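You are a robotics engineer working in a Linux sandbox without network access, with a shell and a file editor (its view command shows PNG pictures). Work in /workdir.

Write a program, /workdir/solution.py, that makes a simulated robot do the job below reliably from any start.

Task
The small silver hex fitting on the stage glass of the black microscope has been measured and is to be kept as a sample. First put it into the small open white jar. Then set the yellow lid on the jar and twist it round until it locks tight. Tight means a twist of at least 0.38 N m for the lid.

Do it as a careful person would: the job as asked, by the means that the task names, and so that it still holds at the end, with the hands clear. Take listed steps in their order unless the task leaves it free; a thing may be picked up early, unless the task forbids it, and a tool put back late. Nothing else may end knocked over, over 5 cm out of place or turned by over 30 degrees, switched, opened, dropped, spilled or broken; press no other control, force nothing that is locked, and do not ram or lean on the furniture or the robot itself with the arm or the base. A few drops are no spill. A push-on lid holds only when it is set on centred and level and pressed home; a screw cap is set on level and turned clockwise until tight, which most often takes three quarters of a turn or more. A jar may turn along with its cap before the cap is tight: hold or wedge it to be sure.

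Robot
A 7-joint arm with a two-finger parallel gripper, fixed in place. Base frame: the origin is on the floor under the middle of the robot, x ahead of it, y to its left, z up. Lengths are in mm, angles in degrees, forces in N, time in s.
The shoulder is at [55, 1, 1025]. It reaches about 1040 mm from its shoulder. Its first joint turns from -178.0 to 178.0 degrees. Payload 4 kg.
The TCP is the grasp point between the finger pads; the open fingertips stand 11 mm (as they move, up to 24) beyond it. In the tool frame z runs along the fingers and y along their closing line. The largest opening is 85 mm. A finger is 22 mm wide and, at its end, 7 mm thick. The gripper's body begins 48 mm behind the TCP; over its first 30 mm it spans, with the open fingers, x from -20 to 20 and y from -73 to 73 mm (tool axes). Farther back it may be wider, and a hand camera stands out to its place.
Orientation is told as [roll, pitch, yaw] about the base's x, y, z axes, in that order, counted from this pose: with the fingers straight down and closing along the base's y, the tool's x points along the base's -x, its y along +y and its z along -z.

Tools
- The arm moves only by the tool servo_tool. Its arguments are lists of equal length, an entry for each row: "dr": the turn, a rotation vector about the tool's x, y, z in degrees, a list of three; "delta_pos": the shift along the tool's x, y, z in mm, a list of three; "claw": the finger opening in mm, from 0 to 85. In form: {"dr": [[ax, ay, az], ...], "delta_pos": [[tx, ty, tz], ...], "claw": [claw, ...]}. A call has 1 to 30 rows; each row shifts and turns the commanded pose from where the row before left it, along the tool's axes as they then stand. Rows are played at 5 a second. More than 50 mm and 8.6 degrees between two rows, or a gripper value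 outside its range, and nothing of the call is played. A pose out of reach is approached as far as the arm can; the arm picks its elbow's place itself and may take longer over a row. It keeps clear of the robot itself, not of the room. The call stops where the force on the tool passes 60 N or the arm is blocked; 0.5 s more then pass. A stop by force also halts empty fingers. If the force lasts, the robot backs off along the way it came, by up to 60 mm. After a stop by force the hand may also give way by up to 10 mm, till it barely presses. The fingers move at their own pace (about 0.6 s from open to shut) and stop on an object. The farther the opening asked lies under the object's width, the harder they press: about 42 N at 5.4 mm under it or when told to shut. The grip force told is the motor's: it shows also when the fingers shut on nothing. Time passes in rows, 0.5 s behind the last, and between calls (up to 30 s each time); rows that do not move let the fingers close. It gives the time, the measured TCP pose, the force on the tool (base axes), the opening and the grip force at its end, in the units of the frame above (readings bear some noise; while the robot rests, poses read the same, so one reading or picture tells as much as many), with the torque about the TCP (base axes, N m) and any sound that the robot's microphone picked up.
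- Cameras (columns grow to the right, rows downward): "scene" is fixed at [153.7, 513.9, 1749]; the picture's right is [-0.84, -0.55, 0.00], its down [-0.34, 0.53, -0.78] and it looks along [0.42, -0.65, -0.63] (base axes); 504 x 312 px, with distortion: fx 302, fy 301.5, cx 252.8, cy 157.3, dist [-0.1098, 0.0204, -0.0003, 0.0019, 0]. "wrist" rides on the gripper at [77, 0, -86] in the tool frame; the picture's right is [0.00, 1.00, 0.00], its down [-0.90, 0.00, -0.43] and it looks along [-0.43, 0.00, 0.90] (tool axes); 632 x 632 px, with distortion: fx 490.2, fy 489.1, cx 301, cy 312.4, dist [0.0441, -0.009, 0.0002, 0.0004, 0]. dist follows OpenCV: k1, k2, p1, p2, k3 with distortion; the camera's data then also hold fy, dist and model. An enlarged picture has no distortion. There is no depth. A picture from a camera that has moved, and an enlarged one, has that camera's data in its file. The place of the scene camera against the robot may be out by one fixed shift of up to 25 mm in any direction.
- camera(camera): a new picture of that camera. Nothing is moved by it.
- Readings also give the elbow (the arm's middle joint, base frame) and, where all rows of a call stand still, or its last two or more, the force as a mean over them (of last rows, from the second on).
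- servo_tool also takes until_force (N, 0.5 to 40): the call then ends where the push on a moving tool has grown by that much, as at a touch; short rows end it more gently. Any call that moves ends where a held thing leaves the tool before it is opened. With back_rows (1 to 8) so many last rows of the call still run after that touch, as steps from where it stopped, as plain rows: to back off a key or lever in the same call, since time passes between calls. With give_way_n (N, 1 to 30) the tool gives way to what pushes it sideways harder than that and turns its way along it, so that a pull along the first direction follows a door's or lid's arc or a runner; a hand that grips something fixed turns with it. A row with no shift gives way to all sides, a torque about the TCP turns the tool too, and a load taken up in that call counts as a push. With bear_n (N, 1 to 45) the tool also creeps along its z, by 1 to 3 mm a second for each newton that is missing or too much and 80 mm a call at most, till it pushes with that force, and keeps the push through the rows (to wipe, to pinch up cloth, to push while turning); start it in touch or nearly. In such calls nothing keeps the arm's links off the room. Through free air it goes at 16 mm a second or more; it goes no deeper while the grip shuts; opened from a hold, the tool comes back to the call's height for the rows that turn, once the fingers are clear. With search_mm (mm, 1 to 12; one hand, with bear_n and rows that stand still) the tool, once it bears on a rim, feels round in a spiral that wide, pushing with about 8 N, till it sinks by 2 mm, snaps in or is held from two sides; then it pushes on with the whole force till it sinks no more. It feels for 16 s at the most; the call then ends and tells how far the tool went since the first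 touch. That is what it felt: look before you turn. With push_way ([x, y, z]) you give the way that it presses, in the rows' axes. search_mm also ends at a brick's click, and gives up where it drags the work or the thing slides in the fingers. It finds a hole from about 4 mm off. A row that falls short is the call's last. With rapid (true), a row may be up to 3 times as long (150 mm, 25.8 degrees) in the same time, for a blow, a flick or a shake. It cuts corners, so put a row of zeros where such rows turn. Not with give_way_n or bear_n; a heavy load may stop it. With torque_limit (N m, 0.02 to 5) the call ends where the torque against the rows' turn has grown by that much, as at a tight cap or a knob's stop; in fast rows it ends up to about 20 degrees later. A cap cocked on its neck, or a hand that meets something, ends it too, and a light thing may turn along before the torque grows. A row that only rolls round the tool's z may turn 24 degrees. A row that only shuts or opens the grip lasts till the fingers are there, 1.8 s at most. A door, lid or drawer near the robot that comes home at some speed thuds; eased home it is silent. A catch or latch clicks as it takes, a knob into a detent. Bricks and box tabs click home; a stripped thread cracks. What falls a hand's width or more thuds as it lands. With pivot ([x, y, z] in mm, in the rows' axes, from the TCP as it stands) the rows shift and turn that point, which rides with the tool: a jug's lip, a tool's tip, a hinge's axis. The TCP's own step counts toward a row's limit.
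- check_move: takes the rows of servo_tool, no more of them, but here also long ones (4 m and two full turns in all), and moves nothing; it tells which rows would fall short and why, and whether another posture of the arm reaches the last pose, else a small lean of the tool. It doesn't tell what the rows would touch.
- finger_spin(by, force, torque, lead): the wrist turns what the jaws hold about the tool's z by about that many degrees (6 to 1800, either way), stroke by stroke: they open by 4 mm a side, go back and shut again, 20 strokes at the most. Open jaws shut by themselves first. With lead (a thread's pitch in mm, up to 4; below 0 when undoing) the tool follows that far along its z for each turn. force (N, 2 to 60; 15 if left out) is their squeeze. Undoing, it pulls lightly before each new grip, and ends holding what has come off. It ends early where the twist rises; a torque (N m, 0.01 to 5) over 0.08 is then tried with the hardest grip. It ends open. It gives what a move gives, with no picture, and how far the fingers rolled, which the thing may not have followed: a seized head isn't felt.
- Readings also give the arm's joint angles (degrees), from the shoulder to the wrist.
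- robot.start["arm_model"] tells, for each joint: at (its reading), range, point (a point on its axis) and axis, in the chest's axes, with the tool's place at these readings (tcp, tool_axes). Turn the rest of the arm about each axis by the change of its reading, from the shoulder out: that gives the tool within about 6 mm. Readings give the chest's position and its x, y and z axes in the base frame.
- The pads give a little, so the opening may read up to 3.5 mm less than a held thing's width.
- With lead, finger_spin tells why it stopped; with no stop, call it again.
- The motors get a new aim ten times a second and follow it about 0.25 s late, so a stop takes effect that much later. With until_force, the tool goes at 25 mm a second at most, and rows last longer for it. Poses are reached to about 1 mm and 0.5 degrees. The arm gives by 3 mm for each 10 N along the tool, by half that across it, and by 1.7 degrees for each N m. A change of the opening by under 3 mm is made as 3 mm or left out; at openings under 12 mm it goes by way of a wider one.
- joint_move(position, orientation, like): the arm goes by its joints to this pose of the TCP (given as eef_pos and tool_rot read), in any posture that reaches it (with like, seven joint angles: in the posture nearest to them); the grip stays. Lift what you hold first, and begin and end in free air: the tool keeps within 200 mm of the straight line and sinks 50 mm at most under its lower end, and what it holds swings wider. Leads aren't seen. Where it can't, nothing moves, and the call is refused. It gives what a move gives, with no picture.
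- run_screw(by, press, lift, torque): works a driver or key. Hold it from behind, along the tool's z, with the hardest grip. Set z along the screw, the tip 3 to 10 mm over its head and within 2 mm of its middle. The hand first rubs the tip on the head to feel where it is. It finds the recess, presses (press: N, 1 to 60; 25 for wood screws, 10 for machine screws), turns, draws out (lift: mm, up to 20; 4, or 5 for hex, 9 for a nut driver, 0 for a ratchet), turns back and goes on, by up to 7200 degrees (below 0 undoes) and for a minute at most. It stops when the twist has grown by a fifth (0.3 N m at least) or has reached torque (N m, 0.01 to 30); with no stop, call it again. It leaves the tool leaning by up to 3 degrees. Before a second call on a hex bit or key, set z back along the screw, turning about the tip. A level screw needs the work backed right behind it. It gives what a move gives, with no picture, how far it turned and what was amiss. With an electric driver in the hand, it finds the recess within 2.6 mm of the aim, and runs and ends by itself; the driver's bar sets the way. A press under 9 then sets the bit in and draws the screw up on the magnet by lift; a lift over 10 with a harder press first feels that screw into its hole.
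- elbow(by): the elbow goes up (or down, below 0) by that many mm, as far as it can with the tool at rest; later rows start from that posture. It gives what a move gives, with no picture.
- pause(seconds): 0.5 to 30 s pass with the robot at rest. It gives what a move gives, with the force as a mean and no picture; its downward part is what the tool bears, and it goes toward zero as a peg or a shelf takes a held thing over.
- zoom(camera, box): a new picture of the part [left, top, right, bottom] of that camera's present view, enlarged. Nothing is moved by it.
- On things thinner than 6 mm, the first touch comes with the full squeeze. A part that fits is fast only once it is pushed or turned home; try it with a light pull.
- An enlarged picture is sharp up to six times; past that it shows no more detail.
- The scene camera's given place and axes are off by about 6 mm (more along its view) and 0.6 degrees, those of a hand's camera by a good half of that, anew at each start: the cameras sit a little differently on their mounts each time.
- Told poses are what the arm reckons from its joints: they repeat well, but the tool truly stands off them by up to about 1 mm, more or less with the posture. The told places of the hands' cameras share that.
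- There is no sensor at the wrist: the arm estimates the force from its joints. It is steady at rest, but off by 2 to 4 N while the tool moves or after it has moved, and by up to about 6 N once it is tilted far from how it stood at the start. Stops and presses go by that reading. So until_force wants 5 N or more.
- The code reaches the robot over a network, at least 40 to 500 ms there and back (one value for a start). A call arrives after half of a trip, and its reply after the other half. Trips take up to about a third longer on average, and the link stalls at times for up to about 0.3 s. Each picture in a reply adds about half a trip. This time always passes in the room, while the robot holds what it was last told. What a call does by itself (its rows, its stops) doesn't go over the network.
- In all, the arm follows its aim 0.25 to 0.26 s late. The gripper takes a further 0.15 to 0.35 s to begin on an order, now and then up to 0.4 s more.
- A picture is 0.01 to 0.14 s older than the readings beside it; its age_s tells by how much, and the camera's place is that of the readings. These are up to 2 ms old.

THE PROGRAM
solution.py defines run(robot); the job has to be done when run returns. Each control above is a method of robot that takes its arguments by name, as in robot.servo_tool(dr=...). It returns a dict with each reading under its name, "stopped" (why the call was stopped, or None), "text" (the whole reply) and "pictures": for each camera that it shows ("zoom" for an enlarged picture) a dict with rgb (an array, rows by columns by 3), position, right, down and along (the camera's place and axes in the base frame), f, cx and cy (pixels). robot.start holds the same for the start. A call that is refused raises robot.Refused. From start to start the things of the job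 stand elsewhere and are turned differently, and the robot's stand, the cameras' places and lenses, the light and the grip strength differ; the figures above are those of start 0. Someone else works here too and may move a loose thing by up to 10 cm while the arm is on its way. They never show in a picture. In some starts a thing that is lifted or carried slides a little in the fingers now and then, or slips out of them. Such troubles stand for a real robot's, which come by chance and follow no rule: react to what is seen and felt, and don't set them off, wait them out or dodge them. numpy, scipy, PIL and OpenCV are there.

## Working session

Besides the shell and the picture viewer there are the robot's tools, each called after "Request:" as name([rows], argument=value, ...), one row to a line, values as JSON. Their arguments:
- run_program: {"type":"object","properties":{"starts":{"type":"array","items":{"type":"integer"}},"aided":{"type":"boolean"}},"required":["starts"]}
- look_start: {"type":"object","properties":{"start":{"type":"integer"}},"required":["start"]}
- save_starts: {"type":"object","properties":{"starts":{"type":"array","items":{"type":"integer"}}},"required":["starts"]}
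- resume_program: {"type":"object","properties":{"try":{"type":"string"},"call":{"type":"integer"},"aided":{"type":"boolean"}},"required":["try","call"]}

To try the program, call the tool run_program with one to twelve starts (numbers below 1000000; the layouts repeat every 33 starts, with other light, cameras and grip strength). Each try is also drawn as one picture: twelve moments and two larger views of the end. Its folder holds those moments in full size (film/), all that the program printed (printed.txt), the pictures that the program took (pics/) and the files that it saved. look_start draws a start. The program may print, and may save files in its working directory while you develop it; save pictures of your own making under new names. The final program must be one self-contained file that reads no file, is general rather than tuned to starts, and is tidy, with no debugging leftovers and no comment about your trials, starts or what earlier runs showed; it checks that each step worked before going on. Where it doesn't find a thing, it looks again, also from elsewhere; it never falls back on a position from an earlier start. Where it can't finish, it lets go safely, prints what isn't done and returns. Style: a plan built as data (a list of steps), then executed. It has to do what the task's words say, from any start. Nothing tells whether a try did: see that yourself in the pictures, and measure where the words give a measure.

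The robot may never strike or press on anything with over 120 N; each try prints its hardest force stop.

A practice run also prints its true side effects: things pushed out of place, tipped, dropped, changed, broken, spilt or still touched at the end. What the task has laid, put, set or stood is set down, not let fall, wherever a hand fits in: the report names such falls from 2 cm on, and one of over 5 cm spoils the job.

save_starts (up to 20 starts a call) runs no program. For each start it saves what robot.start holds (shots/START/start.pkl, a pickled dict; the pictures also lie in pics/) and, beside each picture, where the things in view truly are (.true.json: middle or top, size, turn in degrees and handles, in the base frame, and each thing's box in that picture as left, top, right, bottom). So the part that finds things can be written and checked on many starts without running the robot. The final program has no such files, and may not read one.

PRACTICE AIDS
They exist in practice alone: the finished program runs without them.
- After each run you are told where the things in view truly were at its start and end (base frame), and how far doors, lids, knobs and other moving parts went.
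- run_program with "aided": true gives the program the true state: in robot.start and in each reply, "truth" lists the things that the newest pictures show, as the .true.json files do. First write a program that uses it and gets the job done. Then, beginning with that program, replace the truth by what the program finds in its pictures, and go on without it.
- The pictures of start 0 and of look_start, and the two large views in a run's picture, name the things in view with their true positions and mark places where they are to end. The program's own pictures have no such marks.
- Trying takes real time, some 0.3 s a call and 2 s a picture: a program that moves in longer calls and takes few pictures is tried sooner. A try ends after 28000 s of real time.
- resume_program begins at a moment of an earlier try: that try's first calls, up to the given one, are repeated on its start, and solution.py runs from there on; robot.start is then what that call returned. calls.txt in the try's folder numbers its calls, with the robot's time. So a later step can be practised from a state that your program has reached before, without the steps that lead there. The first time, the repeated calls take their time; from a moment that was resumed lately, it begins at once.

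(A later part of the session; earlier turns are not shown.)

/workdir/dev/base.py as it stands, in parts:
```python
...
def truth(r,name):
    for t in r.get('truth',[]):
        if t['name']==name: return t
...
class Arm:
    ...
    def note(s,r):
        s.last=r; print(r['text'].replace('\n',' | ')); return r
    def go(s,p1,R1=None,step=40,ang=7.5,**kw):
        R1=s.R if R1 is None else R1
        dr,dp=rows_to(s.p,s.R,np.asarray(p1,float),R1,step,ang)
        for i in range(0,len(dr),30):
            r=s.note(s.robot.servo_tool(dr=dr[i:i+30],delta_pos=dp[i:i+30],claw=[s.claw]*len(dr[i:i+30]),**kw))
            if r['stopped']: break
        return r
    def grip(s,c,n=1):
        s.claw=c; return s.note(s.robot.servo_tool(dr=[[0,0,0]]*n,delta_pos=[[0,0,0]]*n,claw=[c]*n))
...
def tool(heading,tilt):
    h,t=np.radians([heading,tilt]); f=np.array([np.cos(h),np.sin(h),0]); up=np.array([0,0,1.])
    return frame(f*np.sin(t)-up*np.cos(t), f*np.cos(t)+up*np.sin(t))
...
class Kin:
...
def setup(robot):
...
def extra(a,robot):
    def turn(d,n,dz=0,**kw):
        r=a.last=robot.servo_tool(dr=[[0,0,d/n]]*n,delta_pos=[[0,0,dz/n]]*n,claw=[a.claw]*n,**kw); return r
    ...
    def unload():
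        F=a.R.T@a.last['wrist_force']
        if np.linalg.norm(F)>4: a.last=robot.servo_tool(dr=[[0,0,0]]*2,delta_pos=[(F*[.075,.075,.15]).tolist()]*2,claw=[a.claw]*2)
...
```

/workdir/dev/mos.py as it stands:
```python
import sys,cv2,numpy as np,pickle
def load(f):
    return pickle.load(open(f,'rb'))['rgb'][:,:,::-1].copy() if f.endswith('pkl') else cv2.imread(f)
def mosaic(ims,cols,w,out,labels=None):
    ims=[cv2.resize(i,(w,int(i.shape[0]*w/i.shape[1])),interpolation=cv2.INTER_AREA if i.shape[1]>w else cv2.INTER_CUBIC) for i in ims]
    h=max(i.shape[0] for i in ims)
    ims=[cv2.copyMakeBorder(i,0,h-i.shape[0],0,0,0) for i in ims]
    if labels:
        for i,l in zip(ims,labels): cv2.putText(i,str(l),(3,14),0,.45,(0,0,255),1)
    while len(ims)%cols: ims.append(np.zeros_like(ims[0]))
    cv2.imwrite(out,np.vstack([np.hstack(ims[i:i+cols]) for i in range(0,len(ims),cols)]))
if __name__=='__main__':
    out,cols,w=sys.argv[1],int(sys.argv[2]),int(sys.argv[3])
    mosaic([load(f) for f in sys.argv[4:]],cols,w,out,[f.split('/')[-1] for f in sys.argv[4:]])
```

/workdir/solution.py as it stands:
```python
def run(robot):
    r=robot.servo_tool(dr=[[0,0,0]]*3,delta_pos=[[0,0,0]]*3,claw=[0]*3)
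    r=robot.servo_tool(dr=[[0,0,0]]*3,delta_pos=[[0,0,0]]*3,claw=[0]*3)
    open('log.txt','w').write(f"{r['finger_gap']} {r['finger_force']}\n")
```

Request:
run_program(starts=[1,3,4,5,6,8])

```text
start 1: the program ran to its end; ended at 3 s after 2 calls; force stops 0; side effects: none; picture: runs/029_start1/film.png
truly, at the start (base frame, mm): hex fitting middle [609.0, 312.0, 1155.0], turned 68.0 degrees; yellow-lidded specimen jar middle [350.0, 303.0, 943.0], turned -173.0 degrees; measuring microscope front feed screw middle [556.0, 114.0, 1062.0], turned to 0.0 degrees (shut -3600.0, open 3600.0); measuring microscope power button middle [795.0, -39.0, 955.0], slid to -0.0 (shut 0.0, open 3.0); measuring microscope side feed screw middle [819.0, 89.0, 1124.0], turned to 0.0 degrees (shut -3600.0, open 3600.0); measuring microscope lamp dial middle [446.0, 248.0, 978.0], turned to 180.0 degrees (shut 0.0, open 180.0); measuring microscope stage middle [630.0, 275.0, 1114.0], slid to 0.0 (shut -20.0, open 20.0); measuring microscope cross slide middle [629.0, 275.0, 1062.0], slid to 0.0 (shut -20.0, open 20.0)
truly, at the end (base frame, mm): hex fitting middle [609.0, 312.0, 1155.0], turned 68.0 degrees; yellow-lidded specimen jar middle [350.0, 303.0, 943.0], turned -173.0 degrees; measuring microscope front feed screw middle [556.0, 114.0, 1062.0], turned to 0.0 degrees (shut -3600.0, open 3600.0); measuring microscope side feed screw middle [819.0, 89.0, 1124.0], turned to 0.0 degrees (shut -3600.0, open 3600.0); measuring microscope lamp dial middle [446.0, 248.0, 978.0], turned to 180.0 degrees (shut 0.0, open 180.0); measuring microscope stage middle [630.0, 275.0, 1114.0], slid to 0.0 (shut -20.0, open 20.0); measuring microscope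 cross slide middle [629.0, 275.0, 1062.0], slid to 0.0 (shut -20.0, open 20.0)
truly, parts that move: measuring microscope front feed screw turns from -3600 (shut) to 3600 (open) degrees: 0 at the start, 0 to 0 on the way, 0 at the end; measuring microscope power button slides from 0 (shut) to 3 (open) mm: -0 at the start, -0 to -0 on the way, -0 at the end; measuring microscope side feed screw turns from -3600 (shut) to 3600 (open) degrees: 0 at the start, 0 to 0 on the way, 0 at the end; measuring microscope lamp dial turns from 0 (shut) to 180 (open) degrees: 180 at the start, 180 to 180 on the way, 180 at the end; measuring microscope stage slides from -20 (shut) to 20 (open) mm: 0 at the start, 0 to 0 on the way, 0 at the end; measuring microscope cross slide slides from -20 (shut) to 20 (open) mm: 0 at the start, 0 to 0 on the way, 0 at the end

start 3: the program ran to its end; ended at 3 s after 2 calls; force stops 0; side effects: none; picture: runs/029_start3/film.png
truly, at the start (base frame, mm): hex fitting middle [629.0, -194.0, 1155.0], turned 86.0 degrees; yellow-lidded specimen jar middle [475.0, 177.0, 943.0], turned 128.0 degrees; lid middle [367.0, 270.0, 921.0], turned -90.0 degrees; outside micrometer middle [467.0, 465.0, 935.0], turned -90.0 degrees; micrometer case middle [467.0, 470.0, 926.0], turned -90.0 degrees; instrument case middle [667.0, 390.0, 927.0], turned -93.0 degrees; measuring microscope lamp dial middle [441.0, -40.0, 978.0], turned to 180.0 degrees (shut 0.0, open 180.0); instrument case middle [717.0, 190.0, 944.0], turned -90.0 degrees; third counter unit shallow drawer middle [530.0, 205.0, 766.0], slid to 0.0 (shut 0.0, open 394.0)
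truly, at the end (base frame, mm): hex fitting middle [629.0, -194.0, 1155.0], turned 86.0 degrees; yellow-lidded specimen jar middle [475.0, 177.0, 943.0], turned 128.0 degrees; lid middle [367.0, 270.0, 921.0], turned -90.0 degrees; outside micrometer middle [467.0, 465.0, 935.0], turned -90.0 degrees; micrometer case middle [467.0, 470.0, 926.0], turned -90.0 degrees; instrument case middle [667.0, 390.0, 927.0], turned -93.0 degrees; measuring microscope lamp dial middle [441.0, -40.0, 978.0], turned to 180.0 degrees (shut 0.0, open 180.0); instrument case middle [717.0, 190.0, 944.0], turned -90.0 degrees; third counter unit shallow drawer middle [530.0, 205.0, 766.0], slid to 0.0 (shut 0.0, open 394.0)
truly, parts that move: measuring microscope lamp dial turns from 0 (shut) to 180 (open) degrees: 180 at the start, 180 to 180 on the way, 180 at the end; third counter unit shallow drawer slides from 0 (shut) to 394 (open) mm: 0 at the start, 0 to 0 on the way, 0 at the end

start 4: the program ran to its end; ended at 4 s after 2 calls; force stops 0; side effects: none; picture: runs/029_start4/film.png
truly, at the start (base frame, mm): hex fitting middle [743.0, -209.0, 1155.0], turned -68.0 degrees; yellow-lidded specimen jar middle [738.0, 131.0, 943.0], turned -35.0 degrees; measuring microscope lamp dial middle [591.0, -140.0, 978.0], turned to 180.0 degrees (shut 0.0, open 180.0); lid middle [550.0, 256.0, 921.0], turned -90.0 degrees
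truly, at the end (base frame, mm): hex fitting middle [743.0, -209.0, 1155.0], turned -68.0 degrees; yellow-lidded specimen jar middle [738.0, 131.0, 943.0], turned -35.0 degrees; measuring microscope lamp dial middle [591.0, -140.0, 978.0], turned to 180.0 degrees (shut 0.0, open 180.0); lid middle [550.0, 256.0, 921.0], turned -90.0 degrees
truly, parts that move: measuring microscope lamp dial turns from 0 (shut) to 180 (open) degrees: 180 at the start, 180 to 180 on the way, 180 at the end

start 5: the program ran to its end; ended at 3 s after 2 calls; force stops 0; side effects: none; picture: runs/029_start5/film.png
truly, at the start (base frame, mm): hex fitting middle [706.0, -202.0, 1155.0], turned 80.0 degrees; yellow-lidded specimen jar middle [769.0, 34.0, 943.0], turned 45.0 degrees; measuring microscope lamp dial middle [591.0, -140.0, 978.0], turned to 180.0 degrees (shut 0.0, open 180.0); lid middle [550.0, 256.0, 921.0], turned -90.0 degrees; measuring microscope front feed screw middle [574.0, -313.0, 1062.0], turned to 0.0 degrees (shut -3600.0, open 3600.0); measuring microscope stage middle [740.0, -251.0, 1114.0], slid to 0.0 (shut -20.0, open 20.0)
truly, at the end (base frame, mm): hex fitting middle [706.0, -202.0, 1155.0], turned 80.0 degrees; yellow-lidded specimen jar middle [769.0, 34.0, 943.0], turned 45.0 degrees; measuring microscope lamp dial middle [591.0, -140.0, 978.0], turned to 180.0 degrees (shut 0.0, open 180.0); lid middle [550.0, 256.0, 921.0], turned -90.0 degrees; measuring microscope front feed screw middle [574.0, -313.0, 1062.0], turned to 0.0 degrees (shut -3600.0, open 3600.0); measuring microscope stage middle [740.0, -251.0, 1114.0], slid to 0.0 (shut -20.0, open 20.0)
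truly, parts that move: measuring microscope lamp dial turns from 0 (shut) to 180 (open) degrees: 180 at the start, 180 to 180 on the way, 180 at the end; measuring microscope front feed screw turns from -3600 (shut) to 3600 (open) degrees: 0 at the start, 0 to 0 on the way, 0 at the end; measuring microscope stage slides from -20 (shut) to 20 (open) mm: 0 at the start, 0 to 0 on the way, 0 at the end

start 6: the program ran to its end; ended at 3 s after 2 calls; force stops 0; side effects: none; picture: runs/029_start6/film.png
truly, at the start (base frame, mm): hex fitting middle [681.0, -208.0, 1155.0], turned 79.0 degrees; yellow-lidded specimen jar middle [635.0, 289.0, 943.0], turned 84.0 degrees; measuring microscope lamp dial middle [541.0, -90.0, 978.0], turned to 180.0 degrees (shut 0.0, open 180.0); measuring microscope front feed screw middle [524.0, -263.0, 1062.0], turned to 0.0 degrees (shut -3600.0, open 3600.0); measuring microscope stage middle [690.0, -201.0, 1114.0], slid to 0.0 (shut -20.0, open 20.0); measuring microscope cross slide middle [689.0, -200.0, 1062.0], slid to 0.0 (shut -20.0, open 20.0); measuring microscope head middle [735.0, -200.0, 1423.0], slid to 10.0 (shut 0.0, open 40.0); fourth counter unit shallow drawer middle [630.0, -310.0, 765.0], slid to 0.0 (shut 0.0, open 394.0)
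truly, at the end (base frame, mm): hex fitting middle [681.0, -208.0, 1155.0], turned 79.0 degrees; yellow-lidded specimen jar middle [635.0, 289.0, 943.0], turned 84.0 degrees; measuring microscope lamp dial middle [541.0, -90.0, 978.0], turned to 180.0 degrees (shut 0.0, open 180.0); measuring microscope front feed screw middle [524.0, -263.0, 1062.0], turned to 0.0 degrees (shut -3600.0, open 3600.0); measuring microscope stage middle [690.0, -201.0, 1114.0], slid to 0.0 (shut -20.0, open 20.0); measuring microscope cross slide middle [689.0, -200.0, 1062.0], slid to 0.0 (shut -20.0, open 20.0); measuring microscope head middle [735.0, -200.0, 1423.0], slid to 10.0 (shut 0.0, open 40.0); fourth counter unit shallow drawer middle [630.0, -310.0, 765.0], slid to 0.0 (shut 0.0, open 394.0)
truly, parts that move: measuring microscope lamp dial turns from 0 (shut) to 180 (open) degrees: 180 at the start, 180 to 180 on the way, 180 at the end; measuring microscope front feed screw turns from -3600 (shut) to 3600 (open) degrees: 0 at the start, 0 to 0 on the way, 0 at the end; measuring microscope stage slides from -20 (shut) to 20 (open) mm: 0 at the start, 0 to 0 on the way, 0 at the end; measuring microscope cross slide slides from -20 (shut) to 20 (open) mm: 0 at the start, 0 to 0 on the way, 0 at the end; measuring microscope head slides from 0 (shut) to 40 (open) mm: 10 at the start, 10 to 10 on the way, 10 at the end; fourth counter unit shallow drawer slides from 0 (shut) to 394 (open) mm: 0 at the start, 0 to 0 on the way, 0 at the end

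start 8: the program ran to its end; ended at 4 s after 2 calls; force stops 0; side effects: none; picture: runs/029_start8/film.png
truly, at the start (base frame, mm): hex fitting middle [710.0, -298.0, 1155.0], turned 161.0 degrees; yellow-lidded specimen jar middle [691.0, 162.0, 943.0], turned 26.0 degrees; lid middle [500.0, 163.0, 921.0], turned -90.0 degrees; measuring microscope lamp dial middle [541.0, -190.0, 978.0], turned to 180.0 degrees (shut 0.0, open 180.0); measuring microscope front feed screw middle [524.0, -363.0, 1062.0], turned to 0.0 degrees (shut -3600.0, open 3600.0); third counter unit shallow drawer middle [630.0, 55.0, 766.0], slid to 0.0 (shut 0.0, open 394.0)
truly, at the end (base frame, mm): hex fitting middle [710.0, -298.0, 1155.0], turned 161.0 degrees; yellow-lidded specimen jar middle [691.0, 162.0, 943.0], turned 26.0 degrees; lid middle [500.0, 163.0, 921.0], turned -90.0 degrees; measuring microscope lamp dial middle [541.0, -190.0, 978.0], turned to 180.0 degrees (shut 0.0, open 180.0); measuring microscope front feed screw middle [524.0, -363.0, 1062.0], turned to 0.0 degrees (shut -3600.0, open 3600.0); third counter unit shallow drawer middle [630.0, 55.0, 766.0], slid to 0.0 (shut 0.0, open 394.0)
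truly, parts that move: measuring microscope lamp dial turns from 0 (shut) to 180 (open) degrees: 180 at the start, 180 to 180 on the way, 180 at the end; measuring microscope front feed screw turns from -3600 (shut) to 3600 (open) degrees: 0 at the start, 0 to 0 on the way, 0 at the end; third counter unit shallow drawer slides from 0 (shut) to 394 (open) mm: 0 at the start, 0 to 0 on the way, 0 at the end
```

```bash
cd /workdir && grep . runs/029_*/log.txt
```

```text
runs/029_start1/log.txt:0.0 32.0
runs/029_start3/log.txt:0.0 28.2
runs/029_start4/log.txt:0.0 17.4
runs/029_start5/log.txt:0.0 18.9
runs/029_start6/log.txt:0.0 21.5
runs/029_start8/log.txt:0.0 19.0
```

```bash
cd /workdir && grep -ho "finger_gap: [0-9]\.[0-9] | finger_force: [0-9.]*" runs/0*/log.txt | sort | uniq -c | head; grep -ho " g [0-9]\.[0-9] [0-9.]*" runs/0*/log.txt | sort | uniq -c | head; grep -ho " g [0-9.]* [1-9][0-9.]*" runs/02[3-7]*/log.txt | awk '{print int($2/5)*5, int($3/3)*3}' | sort | uniq -c
```

```text
      1 finger_gap: 0.0 | finger_force: 29.1
      1 finger_gap: 0.0 | finger_force: 30.3
      1 finger_gap: 0.0 | finger_force: 30.5
      1 finger_gap: 0.0 | finger_force: 30.6
      1 finger_gap: 0.0 | finger_force: 30.7
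      2 finger_gap: 0.0 | finger_force: 31.0
      1 finger_gap: 0.0 | finger_force: 31.1
      2 finger_gap: 0.0 | finger_force: 31.8
      1 finger_gap: 0.0 | finger_force: 32.8
      1 finger_gap: 0.0 | finger_force: 33.3
     36 20 39
      8 20 42
      3 40 39
      8 45 36
    111 45 39
     20 45 42
```

Request:
run_program(starts=[0])

```text
start 0: the program ran to its end; ended at 3 s after 2 calls; force stops 0; side effects: none; picture: runs/030_start0/film.png
truly, at the start (base frame, mm): hex fitting middle [668.0, -235.0, 1155.0], turned 179.0 degrees; yellow-lidded specimen jar middle [479.0, 144.0, 943.0], turned 160.0 degrees; measuring microscope lamp dial middle [541.0, -90.0, 978.0], turned to 180.0 degrees (shut 0.0, open 180.0); lid middle [550.0, 220.0, 921.0], turned -90.0 degrees; measuring microscope stage middle [690.0, -201.0, 1114.0], slid to 0.0 (shut -20.0, open 20.0); measuring microscope cross slide middle [689.0, -200.0, 1062.0], slid to 0.0 (shut -20.0, open 20.0)
truly, at the end (base frame, mm): hex fitting middle [668.0, -235.0, 1155.0], turned 179.0 degrees; yellow-lidded specimen jar middle [479.0, 144.0, 943.0], turned 160.0 degrees; measuring microscope lamp dial middle [541.0, -90.0, 978.0], turned to 180.0 degrees (shut 0.0, open 180.0); lid middle [550.0, 220.0, 921.0], turned -90.0 degrees; measuring microscope stage middle [690.0, -201.0, 1114.0], slid to 0.0 (shut -20.0, open 20.0); measuring microscope cross slide middle [689.0, -200.0, 1062.0], slid to 0.0 (shut -20.0, open 20.0)
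truly, parts that move: measuring microscope lamp dial turns from 0 (shut) to 180 (open) degrees: 180 at the start, 180 to 180 on the way, 180 at the end; measuring microscope stage slides from -20 (shut) to 20 (open) mm: 0 at the start, 0 to 0 on the way, 0 at the end; measuring microscope cross slide slides from -20 (shut) to 20 (open) mm: 0 at the start, 0 to 0 on the way, 0 at the end
```

```bash
cd /workdir && grep . runs/030_*/log.txt
```

```text
0.0 33.8
```

```bash
cd /workdir && cat > dev/e18.py <<'E'
def run(robot):
    a,jm,tr=setup(robot); turn,rel,unload=extra(a,robot)
    c=np.array(truth(robot.start,'lid')['centre'])
    R=tool(20,0)
    jm([370,60,1250],tool(10,0)); jm([c[0],c[1],1060],R)
    def show(n): r=a.last; print('#',n,r['eef_pos'],r['wrist_force'],r['finger_gap'],r['finger_force'])
    def un():
        for i in range(3): unload()
    # capacity of the grip: hold the lid by its top part and press down
    a.claw=62; a.go([c[0],c[1],960],R); a.go([c[0],c[1],941],R); a.grip(0); a.grip(0); show('grip')
    for i in range(9):
        turn(0,2,dz=2.0); show('press')
    un(); a.grip(62); a.go([c[0],c[1],970],R); a.grip(28)
    a.go([c[0],c[1],958],R); a.go([c[0],c[1],940],R,step=2,until_force=6); show('top')
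    def drag(n,N,ds,ax=0):
        turn(0,7,bear_n=N)
        for d in ds:
            v=[0,0,0]; v[ax]=d
            a.last=robot.servo_tool(dr=[[0,0,0]],delta_pos=[v],claw=[a.claw],bear_n=N); show(n)
        a.note(robot.pause(seconds=3)); show('pause')
        un()
    drag('lid',40,(4,4,4,4,-4,-4,-4,-4,-4))
    a.go(a.p+[0,0,20],R); a.go([c[0]-70,c[1]-10,970],R); a.go([c[0]-70,c[1]-10,945],R); a.go([c[0]-70,c[1]-10,925],R,step=2,until_force=6); show('counter')
    drag('tips',20,(4,4,4,4,-4,-4,-4,-4,-4))
    a.go(a.p+[0,0,60],R)
E
cat dev/base.py dev/e18.py > solution.py
```

```text
(no output)
```

Request:
run_program(starts=[0,4], aided=true)

```text
start 0: the program ran to its end; ended at 69 s after 56 calls; force stops 0; side effects: none; picture: runs/031_start0/film.png
truly, at the start (base frame, mm): hex fitting middle [668.0, -235.0, 1155.0], turned 179.0 degrees; yellow-lidded specimen jar middle [479.0, 144.0, 943.0], turned 160.0 degrees; measuring microscope lamp dial middle [541.0, -90.0, 978.0], turned to 180.0 degrees (shut 0.0, open 180.0); lid middle [550.0, 220.0, 921.0], turned -90.0 degrees; measuring microscope stage middle [690.0, -201.0, 1114.0], slid to 0.0 (shut -20.0, open 20.0); measuring microscope cross slide middle [689.0, -200.0, 1062.0], slid to 0.0 (shut -20.0, open 20.0)
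truly, at the end (base frame, mm): hex fitting middle [668.0, -235.0, 1155.0], turned 179.0 degrees; yellow-lidded specimen jar middle [478.0, 138.0, 943.0], turned 158.0 degrees; lid middle [551.0, 220.0, 921.0], turned -90.0 degrees; micrometer case middle [650.0, 420.0, 926.0], turned -90.0 degrees; third counter unit shallow drawer middle [630.0, 155.0, 766.0], slid to 0.0 (shut 0.0, open 394.0); outside micrometer middle [650.0, 415.0, 935.0], turned -90.0 degrees; measuring microscope lamp dial middle [541.0, -90.0, 978.0], turned to 180.0 degrees (shut 0.0, open 180.0); instrument case middle [850.0, 340.0, 927.0], turned -93.0 degrees; instrument case middle [900.0, 140.0, 944.0], turned -90.0 degrees
truly, parts that move: measuring microscope lamp dial turns from 0 (shut) to 180 (open) degrees: 180 at the start, 180 to 180 on the way, 180 at the end; measuring microscope stage slides from -20 (shut) to 20 (open) mm: 0 at the start, 0 to 0 on the way, 0 at the end; measuring microscope cross slide slides from -20 (shut) to 20 (open) mm: 0 at the start, 0 to 0 on the way, 0 at the end; third counter unit shallow drawer slides from 0 (shut) to 394 (open) mm: 0 at the start, 0 to 0 on the way, 0 at the end; third counter unit medium drawer slides from 0 (shut) to 394 (open) mm: 0 at the start, 0 to 0 on the way, 0 at the end

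start 4: the program ran to its end; ended at 82 s after 56 calls; force stops 0; side effects: none; picture: runs/031_start4/film.png
truly, at the start (base frame, mm): hex fitting middle [743.0, -209.0, 1155.0], turned -68.0 degrees; yellow-lidded specimen jar middle [738.0, 131.0, 943.0], turned -35.0 degrees; measuring microscope lamp dial middle [591.0, -140.0, 978.0], turned to 180.0 degrees (shut 0.0, open 180.0); lid middle [550.0, 256.0, 921.0], turned -90.0 degrees
truly, at the end (base frame, mm): hex fitting middle [743.0, -209.0, 1155.0], turned -68.0 degrees; lid middle [529.0, 260.0, 921.0], turned -93.0 degrees; micrometer case middle [650.0, 456.0, 926.0], turned -90.0 degrees; outside micrometer middle [650.0, 451.0, 935.0], turned -90.0 degrees; third counter unit shallow drawer middle [680.0, 105.0, 766.0], slid to 0.0 (shut 0.0, open 394.0); instrument case middle [850.0, 376.0, 927.0], turned -93.0 degrees; instrument case middle [900.0, 176.0, 944.0], turned -90.0 degrees
truly, parts that move: measuring microscope lamp dial turns from 0 (shut) to 180 (open) degrees: 180 at the start, 180 to 180 on the way, 180 at the end; third counter unit shallow drawer slides from 0 (shut) to 394 (open) mm: 0 at the start, 0 to 0 on the way, 0 at the end; digital indicator data button slides from 0 (shut) to 3 (open) mm: -0 at the start, -0 to -0 on the way, -0 at the end; digital indicator power button slides from 0 (shut) to 3 (open) mm: -0 at the start, -0 to -0 on the way, -0 at the end; digital indicator head slides from 0 (shut) to 60 (open) mm: 60 at the start, 60 to 60 on the way, 60 at the end; second counter unit shallow drawer slides from 0 (shut) to 394 (open) mm: 0 at the start, 0 to 0 on the way, 0 at the end; third counter unit medium drawer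 slides from 0 (shut) to 394 (open) mm: 0 at the start, 0 to 0 on the way, 0 at the end
```

```bash
cd /workdir && for r in runs/031_*; do echo $r; grep "^#" $r/log.txt; done
```

```text
runs/031_start0
# grip [549.1, 219.8, 941.4] [-1.0, -0.2, 0.4] 47.1 41.9
# press [549.1, 219.8, 941.4] [-1.8, -0.6, 3.9] 47.1 41.8
# press [549.1, 219.8, 941.4] [-2.5, -1.0, 7.1] 47.1 41.5
# press [549.2, 219.8, 941.4] [-3.2, -1.3, 10.2] 47.1 41.5
# press [549.2, 219.8, 941.3] [-3.9, -1.7, 13.3] 47.1 41.4
# press [549.2, 219.8, 941.3] [-4.6, -2.0, 16.5] 47.1 41.9
# press [549.2, 219.8, 941.3] [-5.5, -2.4, 19.4] 47.1 41.7
# press [549.2, 219.8, 941.3] [-6.3, -2.8, 22.6] 47.1 41.6
# press [549.2, 219.8, 941.3] [-7.0, -3.3, 25.6] 47.1 41.7
# press [549.2, 219.8, 941.3] [-7.9, -3.6, 28.6] 47.1 41.9
# top [550.2, 220.3, 953.4] [-0.6, -0.9, 1.5] 28.1 0.0
# lid [552.2, 221.3, 952.8] [-12.7, -6.5, 41.8] 26.9 6.6
# lid [555.8, 223.0, 952.5] [-12.8, -6.8, 39.6] 26.9 5.5
# lid [560.3, 224.7, 952.4] [-10.9, -4.7, 38.5] 26.9 6.1
# lid [562.9, 225.7, 952.4] [-13.1, -5.3, 39.9] 27.1 6.4
# lid [562.9, 225.5, 952.4] [-6.3, -3.3, 38.8] 27.1 6.3
# lid [562.7, 225.4, 952.5] [0.4, 0.3, 38.1] 27.1 5.7
# lid [562.5, 225.2, 952.6] [5.9, 2.4, 37.5] 27.1 5.4
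# lid [561.8, 224.9, 952.6] [12.1, 4.2, 37.6] 27.1 6.4
# lid [558.0, 223.2, 952.4] [11.0, 3.4, 38.5] 27.1 5.9
# pause [557.5, 223.1, 952.4] [10.1, 3.0, 38.7] 27.1 6.6
# counter [479.5, 209.6, 938.4] [0.4, -1.0, 1.7] 28.1 0.1
# tips [481.1, 210.4, 937.8] [-10.4, -5.4, 21.0] 28.3 1.5
# tips [484.9, 212.1, 937.9] [-9.9, -5.5, 21.0] 28.3 1.6
# tips [487.9, 213.2, 938.1] [-12.9, -4.4, 20.6] 28.3 1.7
# tips [492.6, 215.0, 938.0] [-10.5, -4.9, 19.5] 28.3 1.4
# tips [492.6, 214.9, 938.0] [-4.1, -2.4, 18.3] 28.3 1.4
# tips [492.4, 214.8, 938.1] [3.5, 0.4, 16.7] 28.3 1.2
# tips [492.1, 214.7, 938.2] [9.3, 2.7, 17.0] 28.3 1.9
# tips [488.6, 213.2, 938.2] [10.7, 2.9, 17.3] 28.3 1.1
# tips [486.0, 212.1, 938.2] [11.9, 3.9, 20.0] 28.8 2.0
# pause [486.0, 212.0, 938.1] [11.8, 3.8, 19.8] 28.8 2.0
runs/031_start4
# grip [549.5, 256.2, 940.8] [-1.1, 1.5, 1.2] 47.1 20.2
# press [549.7, 256.3, 940.7] [-1.8, 0.8, 4.5] 47.1 20.7
# press [549.7, 256.3, 940.7] [-2.6, 0.3, 7.5] 47.1 20.8
# press [549.7, 256.3, 940.6] [-3.3, 0.0, 10.4] 47.1 21.2
# press [549.7, 256.3, 940.6] [-4.2, -0.6, 13.5] 47.1 20.2
# press [549.7, 256.3, 940.6] [-5.0, -1.0, 16.4] 47.1 20.9
# press [549.7, 256.3, 940.6] [-5.8, -1.4, 19.2] 47.1 20.4
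# press [549.7, 256.3, 940.6] [-6.4, -1.8, 22.2] 47.1 20.5
# press [549.7, 256.3, 940.6] [-7.1, -2.3, 25.0] 47.1 20.6
# press [549.7, 256.6, 939.8] [-6.7, -1.4, 26.4] 47.1 20.4
# top [549.6, 255.6, 952.3] [0.4, 1.6, 1.0] 28.5 0.0
# lid [552.0, 256.9, 951.8] [-13.2, -5.2, 40.4] 25.5 0.1
# lid [555.8, 258.3, 951.0] [-13.9, -4.8, 43.1] 29.3 9.9
# lid [559.5, 259.7, 949.3] [-12.2, -5.1, 35.6] 37.2 10.1
# lid [563.3, 260.6, 947.9] [-12.6, -5.2, 36.4] 39.5 12.8
# lid [563.8, 260.9, 939.5] [-2.4, -0.1, 23.1] 59.3 8.9
# lid [559.6, 258.8, 921.1] [1.7, 1.9, 8.2] 88.2 0.0
# lid [558.5, 258.7, 920.7] [5.8, 2.7, 14.8] 88.2 0.1
# lid [555.4, 259.3, 919.0] [6.3, 3.0, 20.5] 88.2 0.1
# lid [554.5, 258.7, 918.5] [7.6, 5.1, 26.9] 88.2 0.0
# pause [554.1, 258.5, 918.4] [6.8, 4.7, 27.2] 88.2 0.1
# counter [480.2, 246.0, 937.3] [-1.8, 1.1, 1.5] 28.1 0.1
# tips [480.3, 246.3, 937.0] [-13.8, -4.9, 23.0] 29.3 2.5
# tips [484.0, 248.4, 937.3] [-12.3, -5.0, 19.5] 28.9 1.4
# tips [488.9, 250.2, 937.1] [-10.9, -1.8, 17.3] 28.9 1.4
# tips [491.3, 251.3, 936.9] [-12.0, -3.3, 20.7] 28.9 2.2
# tips [491.3, 251.1, 936.9] [-6.5, -0.7, 19.6] 28.9 1.4
# tips [491.1, 251.0, 937.0] [0.4, 2.2, 18.8] 29.3 2.4
# tips [490.9, 250.9, 937.1] [4.8, 4.8, 16.8] 29.3 2.5
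# tips [488.7, 249.7, 937.3] [9.4, 5.8, 17.9] 28.9 1.5
# tips [485.8, 248.5, 937.3] [11.0, 5.5, 18.3] 28.9 1.5
# pause [485.7, 248.4, 937.3] [11.4, 5.3, 18.1] 28.9 1.3
```

```bash
cd /workdir && cat > dev/lp2.py <<'E'
import numpy as np
from scipy.optimize import linprog
# wall at -y; single hand contact on the lid's top edge at alpha from +y toward +x; given radial and vertical load, most tangential force
def solve(alpha,Nh,Fz,rf=24,hw=(20,38),mu=.25):
    W=lambda p,f: np.r_[f,np.cross(p,f)]; z=np.array([0,0,1.]); cols=[]
    for a in np.radians(np.arange(0,360,15)):
        e=np.array([np.cos(a),np.sin(a),0])
        for b in np.radians(np.arange(0,360,15)): cols.append(W(rf*e,z+mu*np.array([np.cos(b),np.sin(b),0])))
    for h in hw:
        for b in np.radians(np.arange(0,360,15)): cols.append(W([0,-28,h],np.array([mu*np.cos(b),1,mu*np.sin(b)])))
    a=np.radians(alpha); n=np.array([np.sin(a),np.cos(a),0]); t=np.array([np.cos(a),-np.sin(a),0]); p=23.5*n+62*z
    A=np.column_stack(cols+[W(p,t)]); out=[]
    for s in (-1,1):
        r=linprog(np.r_[np.zeros(len(cols)),s],A_eq=A,b_eq=-W(p,-Nh*n-Fz*z),bounds=[(0,None)]*len(cols)+[(None,None)])
        out.append(r.x[-1] if r.status==0 else np.nan)
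    return out
if __name__=='__main__':
  for rf,hw in ((24,(20,38)),(19,(20,38)),(24,(20,30))):
    print(rf,hw)
    for beta in (30,38,45,52,60):
        row=[]
        for alpha in (30,35,40,45,50,55,60,65):
            Nh,Fz=np.cos(np.radians(beta)),np.sin(np.radians(beta)); T,lo=solve(alpha,Nh,Fz,rf,hw); k=55/np.hypot(1,T)
            row.append(f"{alpha}:{lo*k*.0235:.2f}-{T*k*.0235:.2f}")
        print('  beta',beta,' '.join(row))
E
python dev/lp2.py
```

```text
24 (20, 38)
  beta 30 30:0.26-0.36 35:0.32-0.41 40:0.38-0.45 45:0.46-0.49 50:nan-nan 55:nan-nan 60:nan-nan 65:nan-nan
  beta 38 30:0.16-0.38 35:0.22-0.42 40:0.28-0.46 45:0.35-0.49 50:0.44-0.50 55:nan-nan 60:nan-nan 65:nan-nan
  beta 45 30:0.09-0.39 35:0.14-0.42 40:0.19-0.45 45:0.26-0.48 50:0.34-0.49 55:0.44-0.50 60:nan-nan 65:nan-nan
  beta 52 30:0.02-0.39 35:0.06-0.42 40:0.11-0.44 45:0.17-0.46 50:0.24-0.48 55:0.32-0.49 60:0.41-0.49 65:nan-nan
  beta 60 30:-0.06-0.38 35:-0.03-0.40 40:0.01-0.42 45:0.06-0.44 50:0.11-0.45 55:0.17-0.46 60:0.24-0.47 65:0.32-0.47
19 (20, 38)
  beta 30 30:0.28-0.34 35:0.34-0.39 40:0.40-0.43 45:nan-nan 50:nan-nan 55:nan-nan 60:nan-nan 65:nan-nan
  beta 38 30:0.18-0.35 35:0.24-0.39 40:0.29-0.43 45:0.36-0.45 50:0.45-0.47 55:nan-nan 60:nan-nan 65:nan-nan
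  beta 45 30:0.10-0.36 35:0.15-0.39 40:0.20-0.42 45:0.26-0.44 50:0.35-0.45 55:0.45-0.46 60:nan-nan 65:nan-nan
  beta 52 30:0.03-0.36 35:0.07-0.38 40:0.11-0.40 45:0.17-0.42 50:0.24-0.43 55:0.32-0.44 60:0.42-0.44 65:nan-nan
  beta 60 30:-0.05-0.34 35:-0.02-0.36 40:0.01-0.37 45:0.06-0.38 50:0.11-0.39 55:0.18-0.40 60:0.25-0.41 65:0.33-0.41
24 (20, 30)
  beta 30 30:nan-nan 35:nan-nan 40:nan-nan 45:nan-nan 50:nan-nan 55:nan-nan 60:nan-nan 65:nan-nan
  beta 38 30:0.22-0.34 35:0.27-0.38 40:0.33-0.42 45:0.40-0.46 50:0.48-0.49 55:nan-nan 60:nan-nan 65:nan-nan
  beta 45 30:0.12-0.36 35:0.17-0.39 40:0.22-0.42 45:0.28-0.46 50:0.35-0.49 55:0.44-0.50 60:nan-nan 65:nan-nan
  beta 52 30:0.04-0.37 35:0.08-0.39 40:0.13-0.42 45:0.18-0.45 50:0.24-0.47 55:0.32-0.49 60:0.41-0.49 65:nan-nan
  beta 60 30:-0.05-0.37 35:-0.02-0.39 40:0.02-0.41 45:0.06-0.42 50:0.11-0.44 55:0.17-0.46 60:0.24-0.47 65:0.32-0.47
```

```bash
cd /workdir && cat dev/lay.py dev/lib.py; python dev/lay.py | cut -c1-200
```

```text
exec(open('/workdir/dev/lib.py').read())
S=pickle.load(open('/workdir/dev/sites.pkl','rb'))
print(sorted(S))
for s in range(33):
    T=TT(s); d=pickle.load(open(f'/workdir/shots/{s}/start.pkl','rb')); k=Kinematics(d)
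    if s not in S: print(s,'no site',{n[:6]:t['centre'] for n,t in T.items()}); continue
    site=Site(*S[s]); L=lambda n: site.local(np.array(T[n]['centre']))[:2].round() if n in T else None
    out=[]
    for psi in (35,15):
        R=tool(site.yaw-90+psi,70); p=Pose(site.point(-60,206,970.5)-14*R[:,2],R); out.append(round(np.linalg.norm(k.wrist(p))))
    print(s,'yaw',round(site.yaw),'sh',site.local(k.shoulder)[:2].round(),'fit',L(FIT),'jar',L(JAR),'lid',L('lid'),'wedge',out,round(k.hand_length))
import glob,pickle,json,time,sys
exec(''.join(open(f).read() for f in sorted(glob.glob('/workdir/src/*.py'))))
np.set_printoptions(precision=2,suppress=True,linewidth=200)
sys.path.insert(0,'/workdir/dev')
from mos import mosaic
def TT(s):
    T={}
    for c in('scene','wrist'):
        for t in json.load(open(f'/workdir/shots/{s}/pics/000_{c}.true.json'))['things']: T.setdefault(t['name'],t)
    return T
def V(p,mount=np.zeros(6)):
    return View(p['pic']) if p['tag']=='scene' else View(p['pic'],Pose(*p['pose']),p['gap'],mount)
SH=np.array([60,0,1025.])
JAR='yellow-lidded specimen jar'; STAGE='measuring microscope stage'; FIT='hex fitting'
[3, 5, 9, 12, 15, 16, 17, 19, 20, 21, 22, 25, 27, 30]
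0 no site {'hex fi': [668.0, -235.0, 1155.0], 'yellow': [479.0, 144.0, 943.0], 'measur': [689.0, -200.0, 1062.0], 'lid': [550.0, 220.0, 921.0]}
1 no site {'hex fi': [609.0, 312.0, 1155.0], 'yellow': [350.0, 303.0, 943.0], 'measur': [629.0, 275.0, 1062.0]}
2 no site {'hex fi': [328.0, -718.0, 1155.0], 'yellow': [424.0, -482.0, 943.0]}
3 yaw 0 sh [-536.  147.] fit [ 34. -44.] jar [-122.  326.] lid [-230.  418.] wedge [435, 534] 310
4 no site {'hex fi': [743.0, -209.0, 1155.0], 'yellow': [738.0, 131.0, 943.0], 'measur': [591.0, -140.0, 978.0], 'lid': [550.0, 256.0, 921.0]}
5 yaw 1 sh [-664.  287.] fit [-20.  77.] jar [ 46. 313.] lid [-171.  537.] wedge [465, 569] 310
6 no site {'hex fi': [681.0, -208.0, 1155.0], 'yellow': [635.0, 289.0, 943.0], 'measur': [735.0, -200.0, 1423.0], 'fourth': [630.0, -310.0, 765.0]}
7 no site {'hex fi': [639.0, 37.0, 1155.0], 'yellow': [409.0, 467.0, 943.0], 'measur': [635.0, 50.0, 1423.0], 'lid': [495.0, 470.0, 921.0], 'third ': [530.0, 405.0, 766.0]}
8 no site {'hex fi': [710.0, -298.0, 1155.0], 'yellow': [691.0, 162.0, 943.0], 'lid': [500.0, 163.0, 921.0], 'measur': [524.0, -363.0, 1062.0], 'third ': [630.0, 55.0, 766.0]}
9 yaw 0 sh [-624.  228.] fit [-51. -22.] jar [-163.  368.] lid [-185.  551.] wedge [454, 559] 309
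10 no site {'hex fi': [686.0, -268.0, 1155.0], 'yellow': [660.0, 69.0, 943.0], 'lid': [566.0, 170.0, 921.0], 'measur': [689.0, -250.0, 1062.0]}
11 no site {'hex fi': [595.0, -196.0, 1155.0], 'yellow': [631.0, 239.0, 943.0], 'measur': [685.0, -250.0, 1423.0], 'lid': [450.0, 268.0, 921.0]}
12 yaw 0 sh [-637.  -73.] fit [  8. -51.] jar [-195.  206.] lid None wedge [666, 761] 310
13 no site {'hex fi': [693.0, -195.0, 1155.0], 'yellow': [531.0, 225.0, 943.0], 'lid': [627.0, 170.0, 921.0], 'measur': [739.0, -250.0, 1062.0], 'third ': [680.0, 105.0, 766.0], 'microm': [727.0, 370.
14 no site {'hex fi': [589.0, -322.0, 1155.0], 'yellow': [596.0, -83.0, 943.0], 'measur': [635.0, -350.0, 1423.0], 'lid': [400.0, 112.0, 921.0], 'instru': [750.0, 32.0, 944.0], 'microm': [500.0, 312.0
15 yaw 0 sh [-678.  240.] fit [-11.  36.] jar [-71. 283.] lid [-136.  408.] wedge [497, 602] 310
16 yaw -1 sh [-693.  245.] fit [26. 24.] jar [ 12. 217.] lid [-168.  421.] wedge [507, 612] 310
17 yaw -45 sh [-644.  277.] fit [38. 29.] jar [-68. 409.] lid [-243.  457.] wedge [450, 555] 310
18 no site {'hex fi': [762.0, -266.0, 1155.0], 'yellow': [690.0, 118.0, 943.0], 'measur': [574.0, -313.0, 1062.0], 'lid': [550.0, 233.0, 921.0]}
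19 yaw -44 sh [-792.  261.] fit [37.  1.] jar [-85. 215.] lid [-232.  430.] wedge [593, 698] 310
20 yaw 45 sh [-529.  507.] fit [-13.  41.] jar [ -8. 233.] lid [-171.  490.] wedge [304, 394] 310
21 yaw 46 sh [-542.  328.] fit [49.  4.] jar [-56. 328.] lid [-139.  436.] wedge [338, 442] 310
22 yaw 89 sh [-521.  400.] fit [-63. -38.] jar [ 52. 257.] lid None wedge [297, 399] 310
23 no site {'hex fi': [736.0, -191.0, 1155.0], 'yellow': [505.0, -47.0, 943.0], 'measur': [739.0, -250.0, 1062.0], 'lid': [550.0, 139.0, 921.0]}
24 no site {'hex fi': [676.0, -247.0, 1155.0], 'yellow': [528.0, 19.0, 943.0], 'measur': [639.0, -300.0, 1062.0], 'lid': [502.0, 120.0, 921.0], 'third ': [580.0, 55.0, 766.0]}
25 yaw -45 sh [-677.  338.] fit [59. -4.] jar [-105.  228.] lid [-169.  445.] wedge [461, 565] 310
26 no site {'hex fi': [724.0, -268.0, 1155.0], 'yellow': [506.0, -100.0, 943.0], 'measur': [735.0, -300.0, 1423.0], 'lid': [471.0, 120.0, 921.0], 'instru': [821.0, 40.0, 944.0], 'third ': [630.0, 55.0
27 yaw 0 sh [-641.  266.] fit [-37. -37.] jar [-83. 395.] lid [-159.  436.] wedge [452, 557] 310
28 no site {'hex fi': [703.0, -147.0, 1155.0], 'yellow': [631.0, 134.0, 943.0], 'measur': [739.0, -200.0, 1062.0], 'lid': [573.0, 220.0, 921.0]}
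29 no site {'hex fi': [768.0, 40.0, 1155.0], 'yellow': [578.0, 225.0, 943.0], 'measur': [926.0, -158.0, 1124.0], 'lid': [332.0, 163.0, 921.0]}
30 yaw 0 sh [-628.  266.] fit [14.  3.] jar [-152.  231.] lid [-126.  432.] wedge [440, 545] 310
31 no site {'hex fi': [620.0, -166.0, 1155.0], 'yellow': [469.0, 227.0, 943.0], 'measur': [685.0, -200.0, 1423.0], 'fourth': [580.0, -310.0, 765.0], 'third ': [580.0, 155.0, 766.0]}
32 no site {'hex fi': [642.0, -228.0, 1155.0], 'yellow': [475.0, 354.0, 943.0], 'measur': [689.0, -250.0, 1062.0], 'lid': [500.0, 234.0, 921.0]}
```

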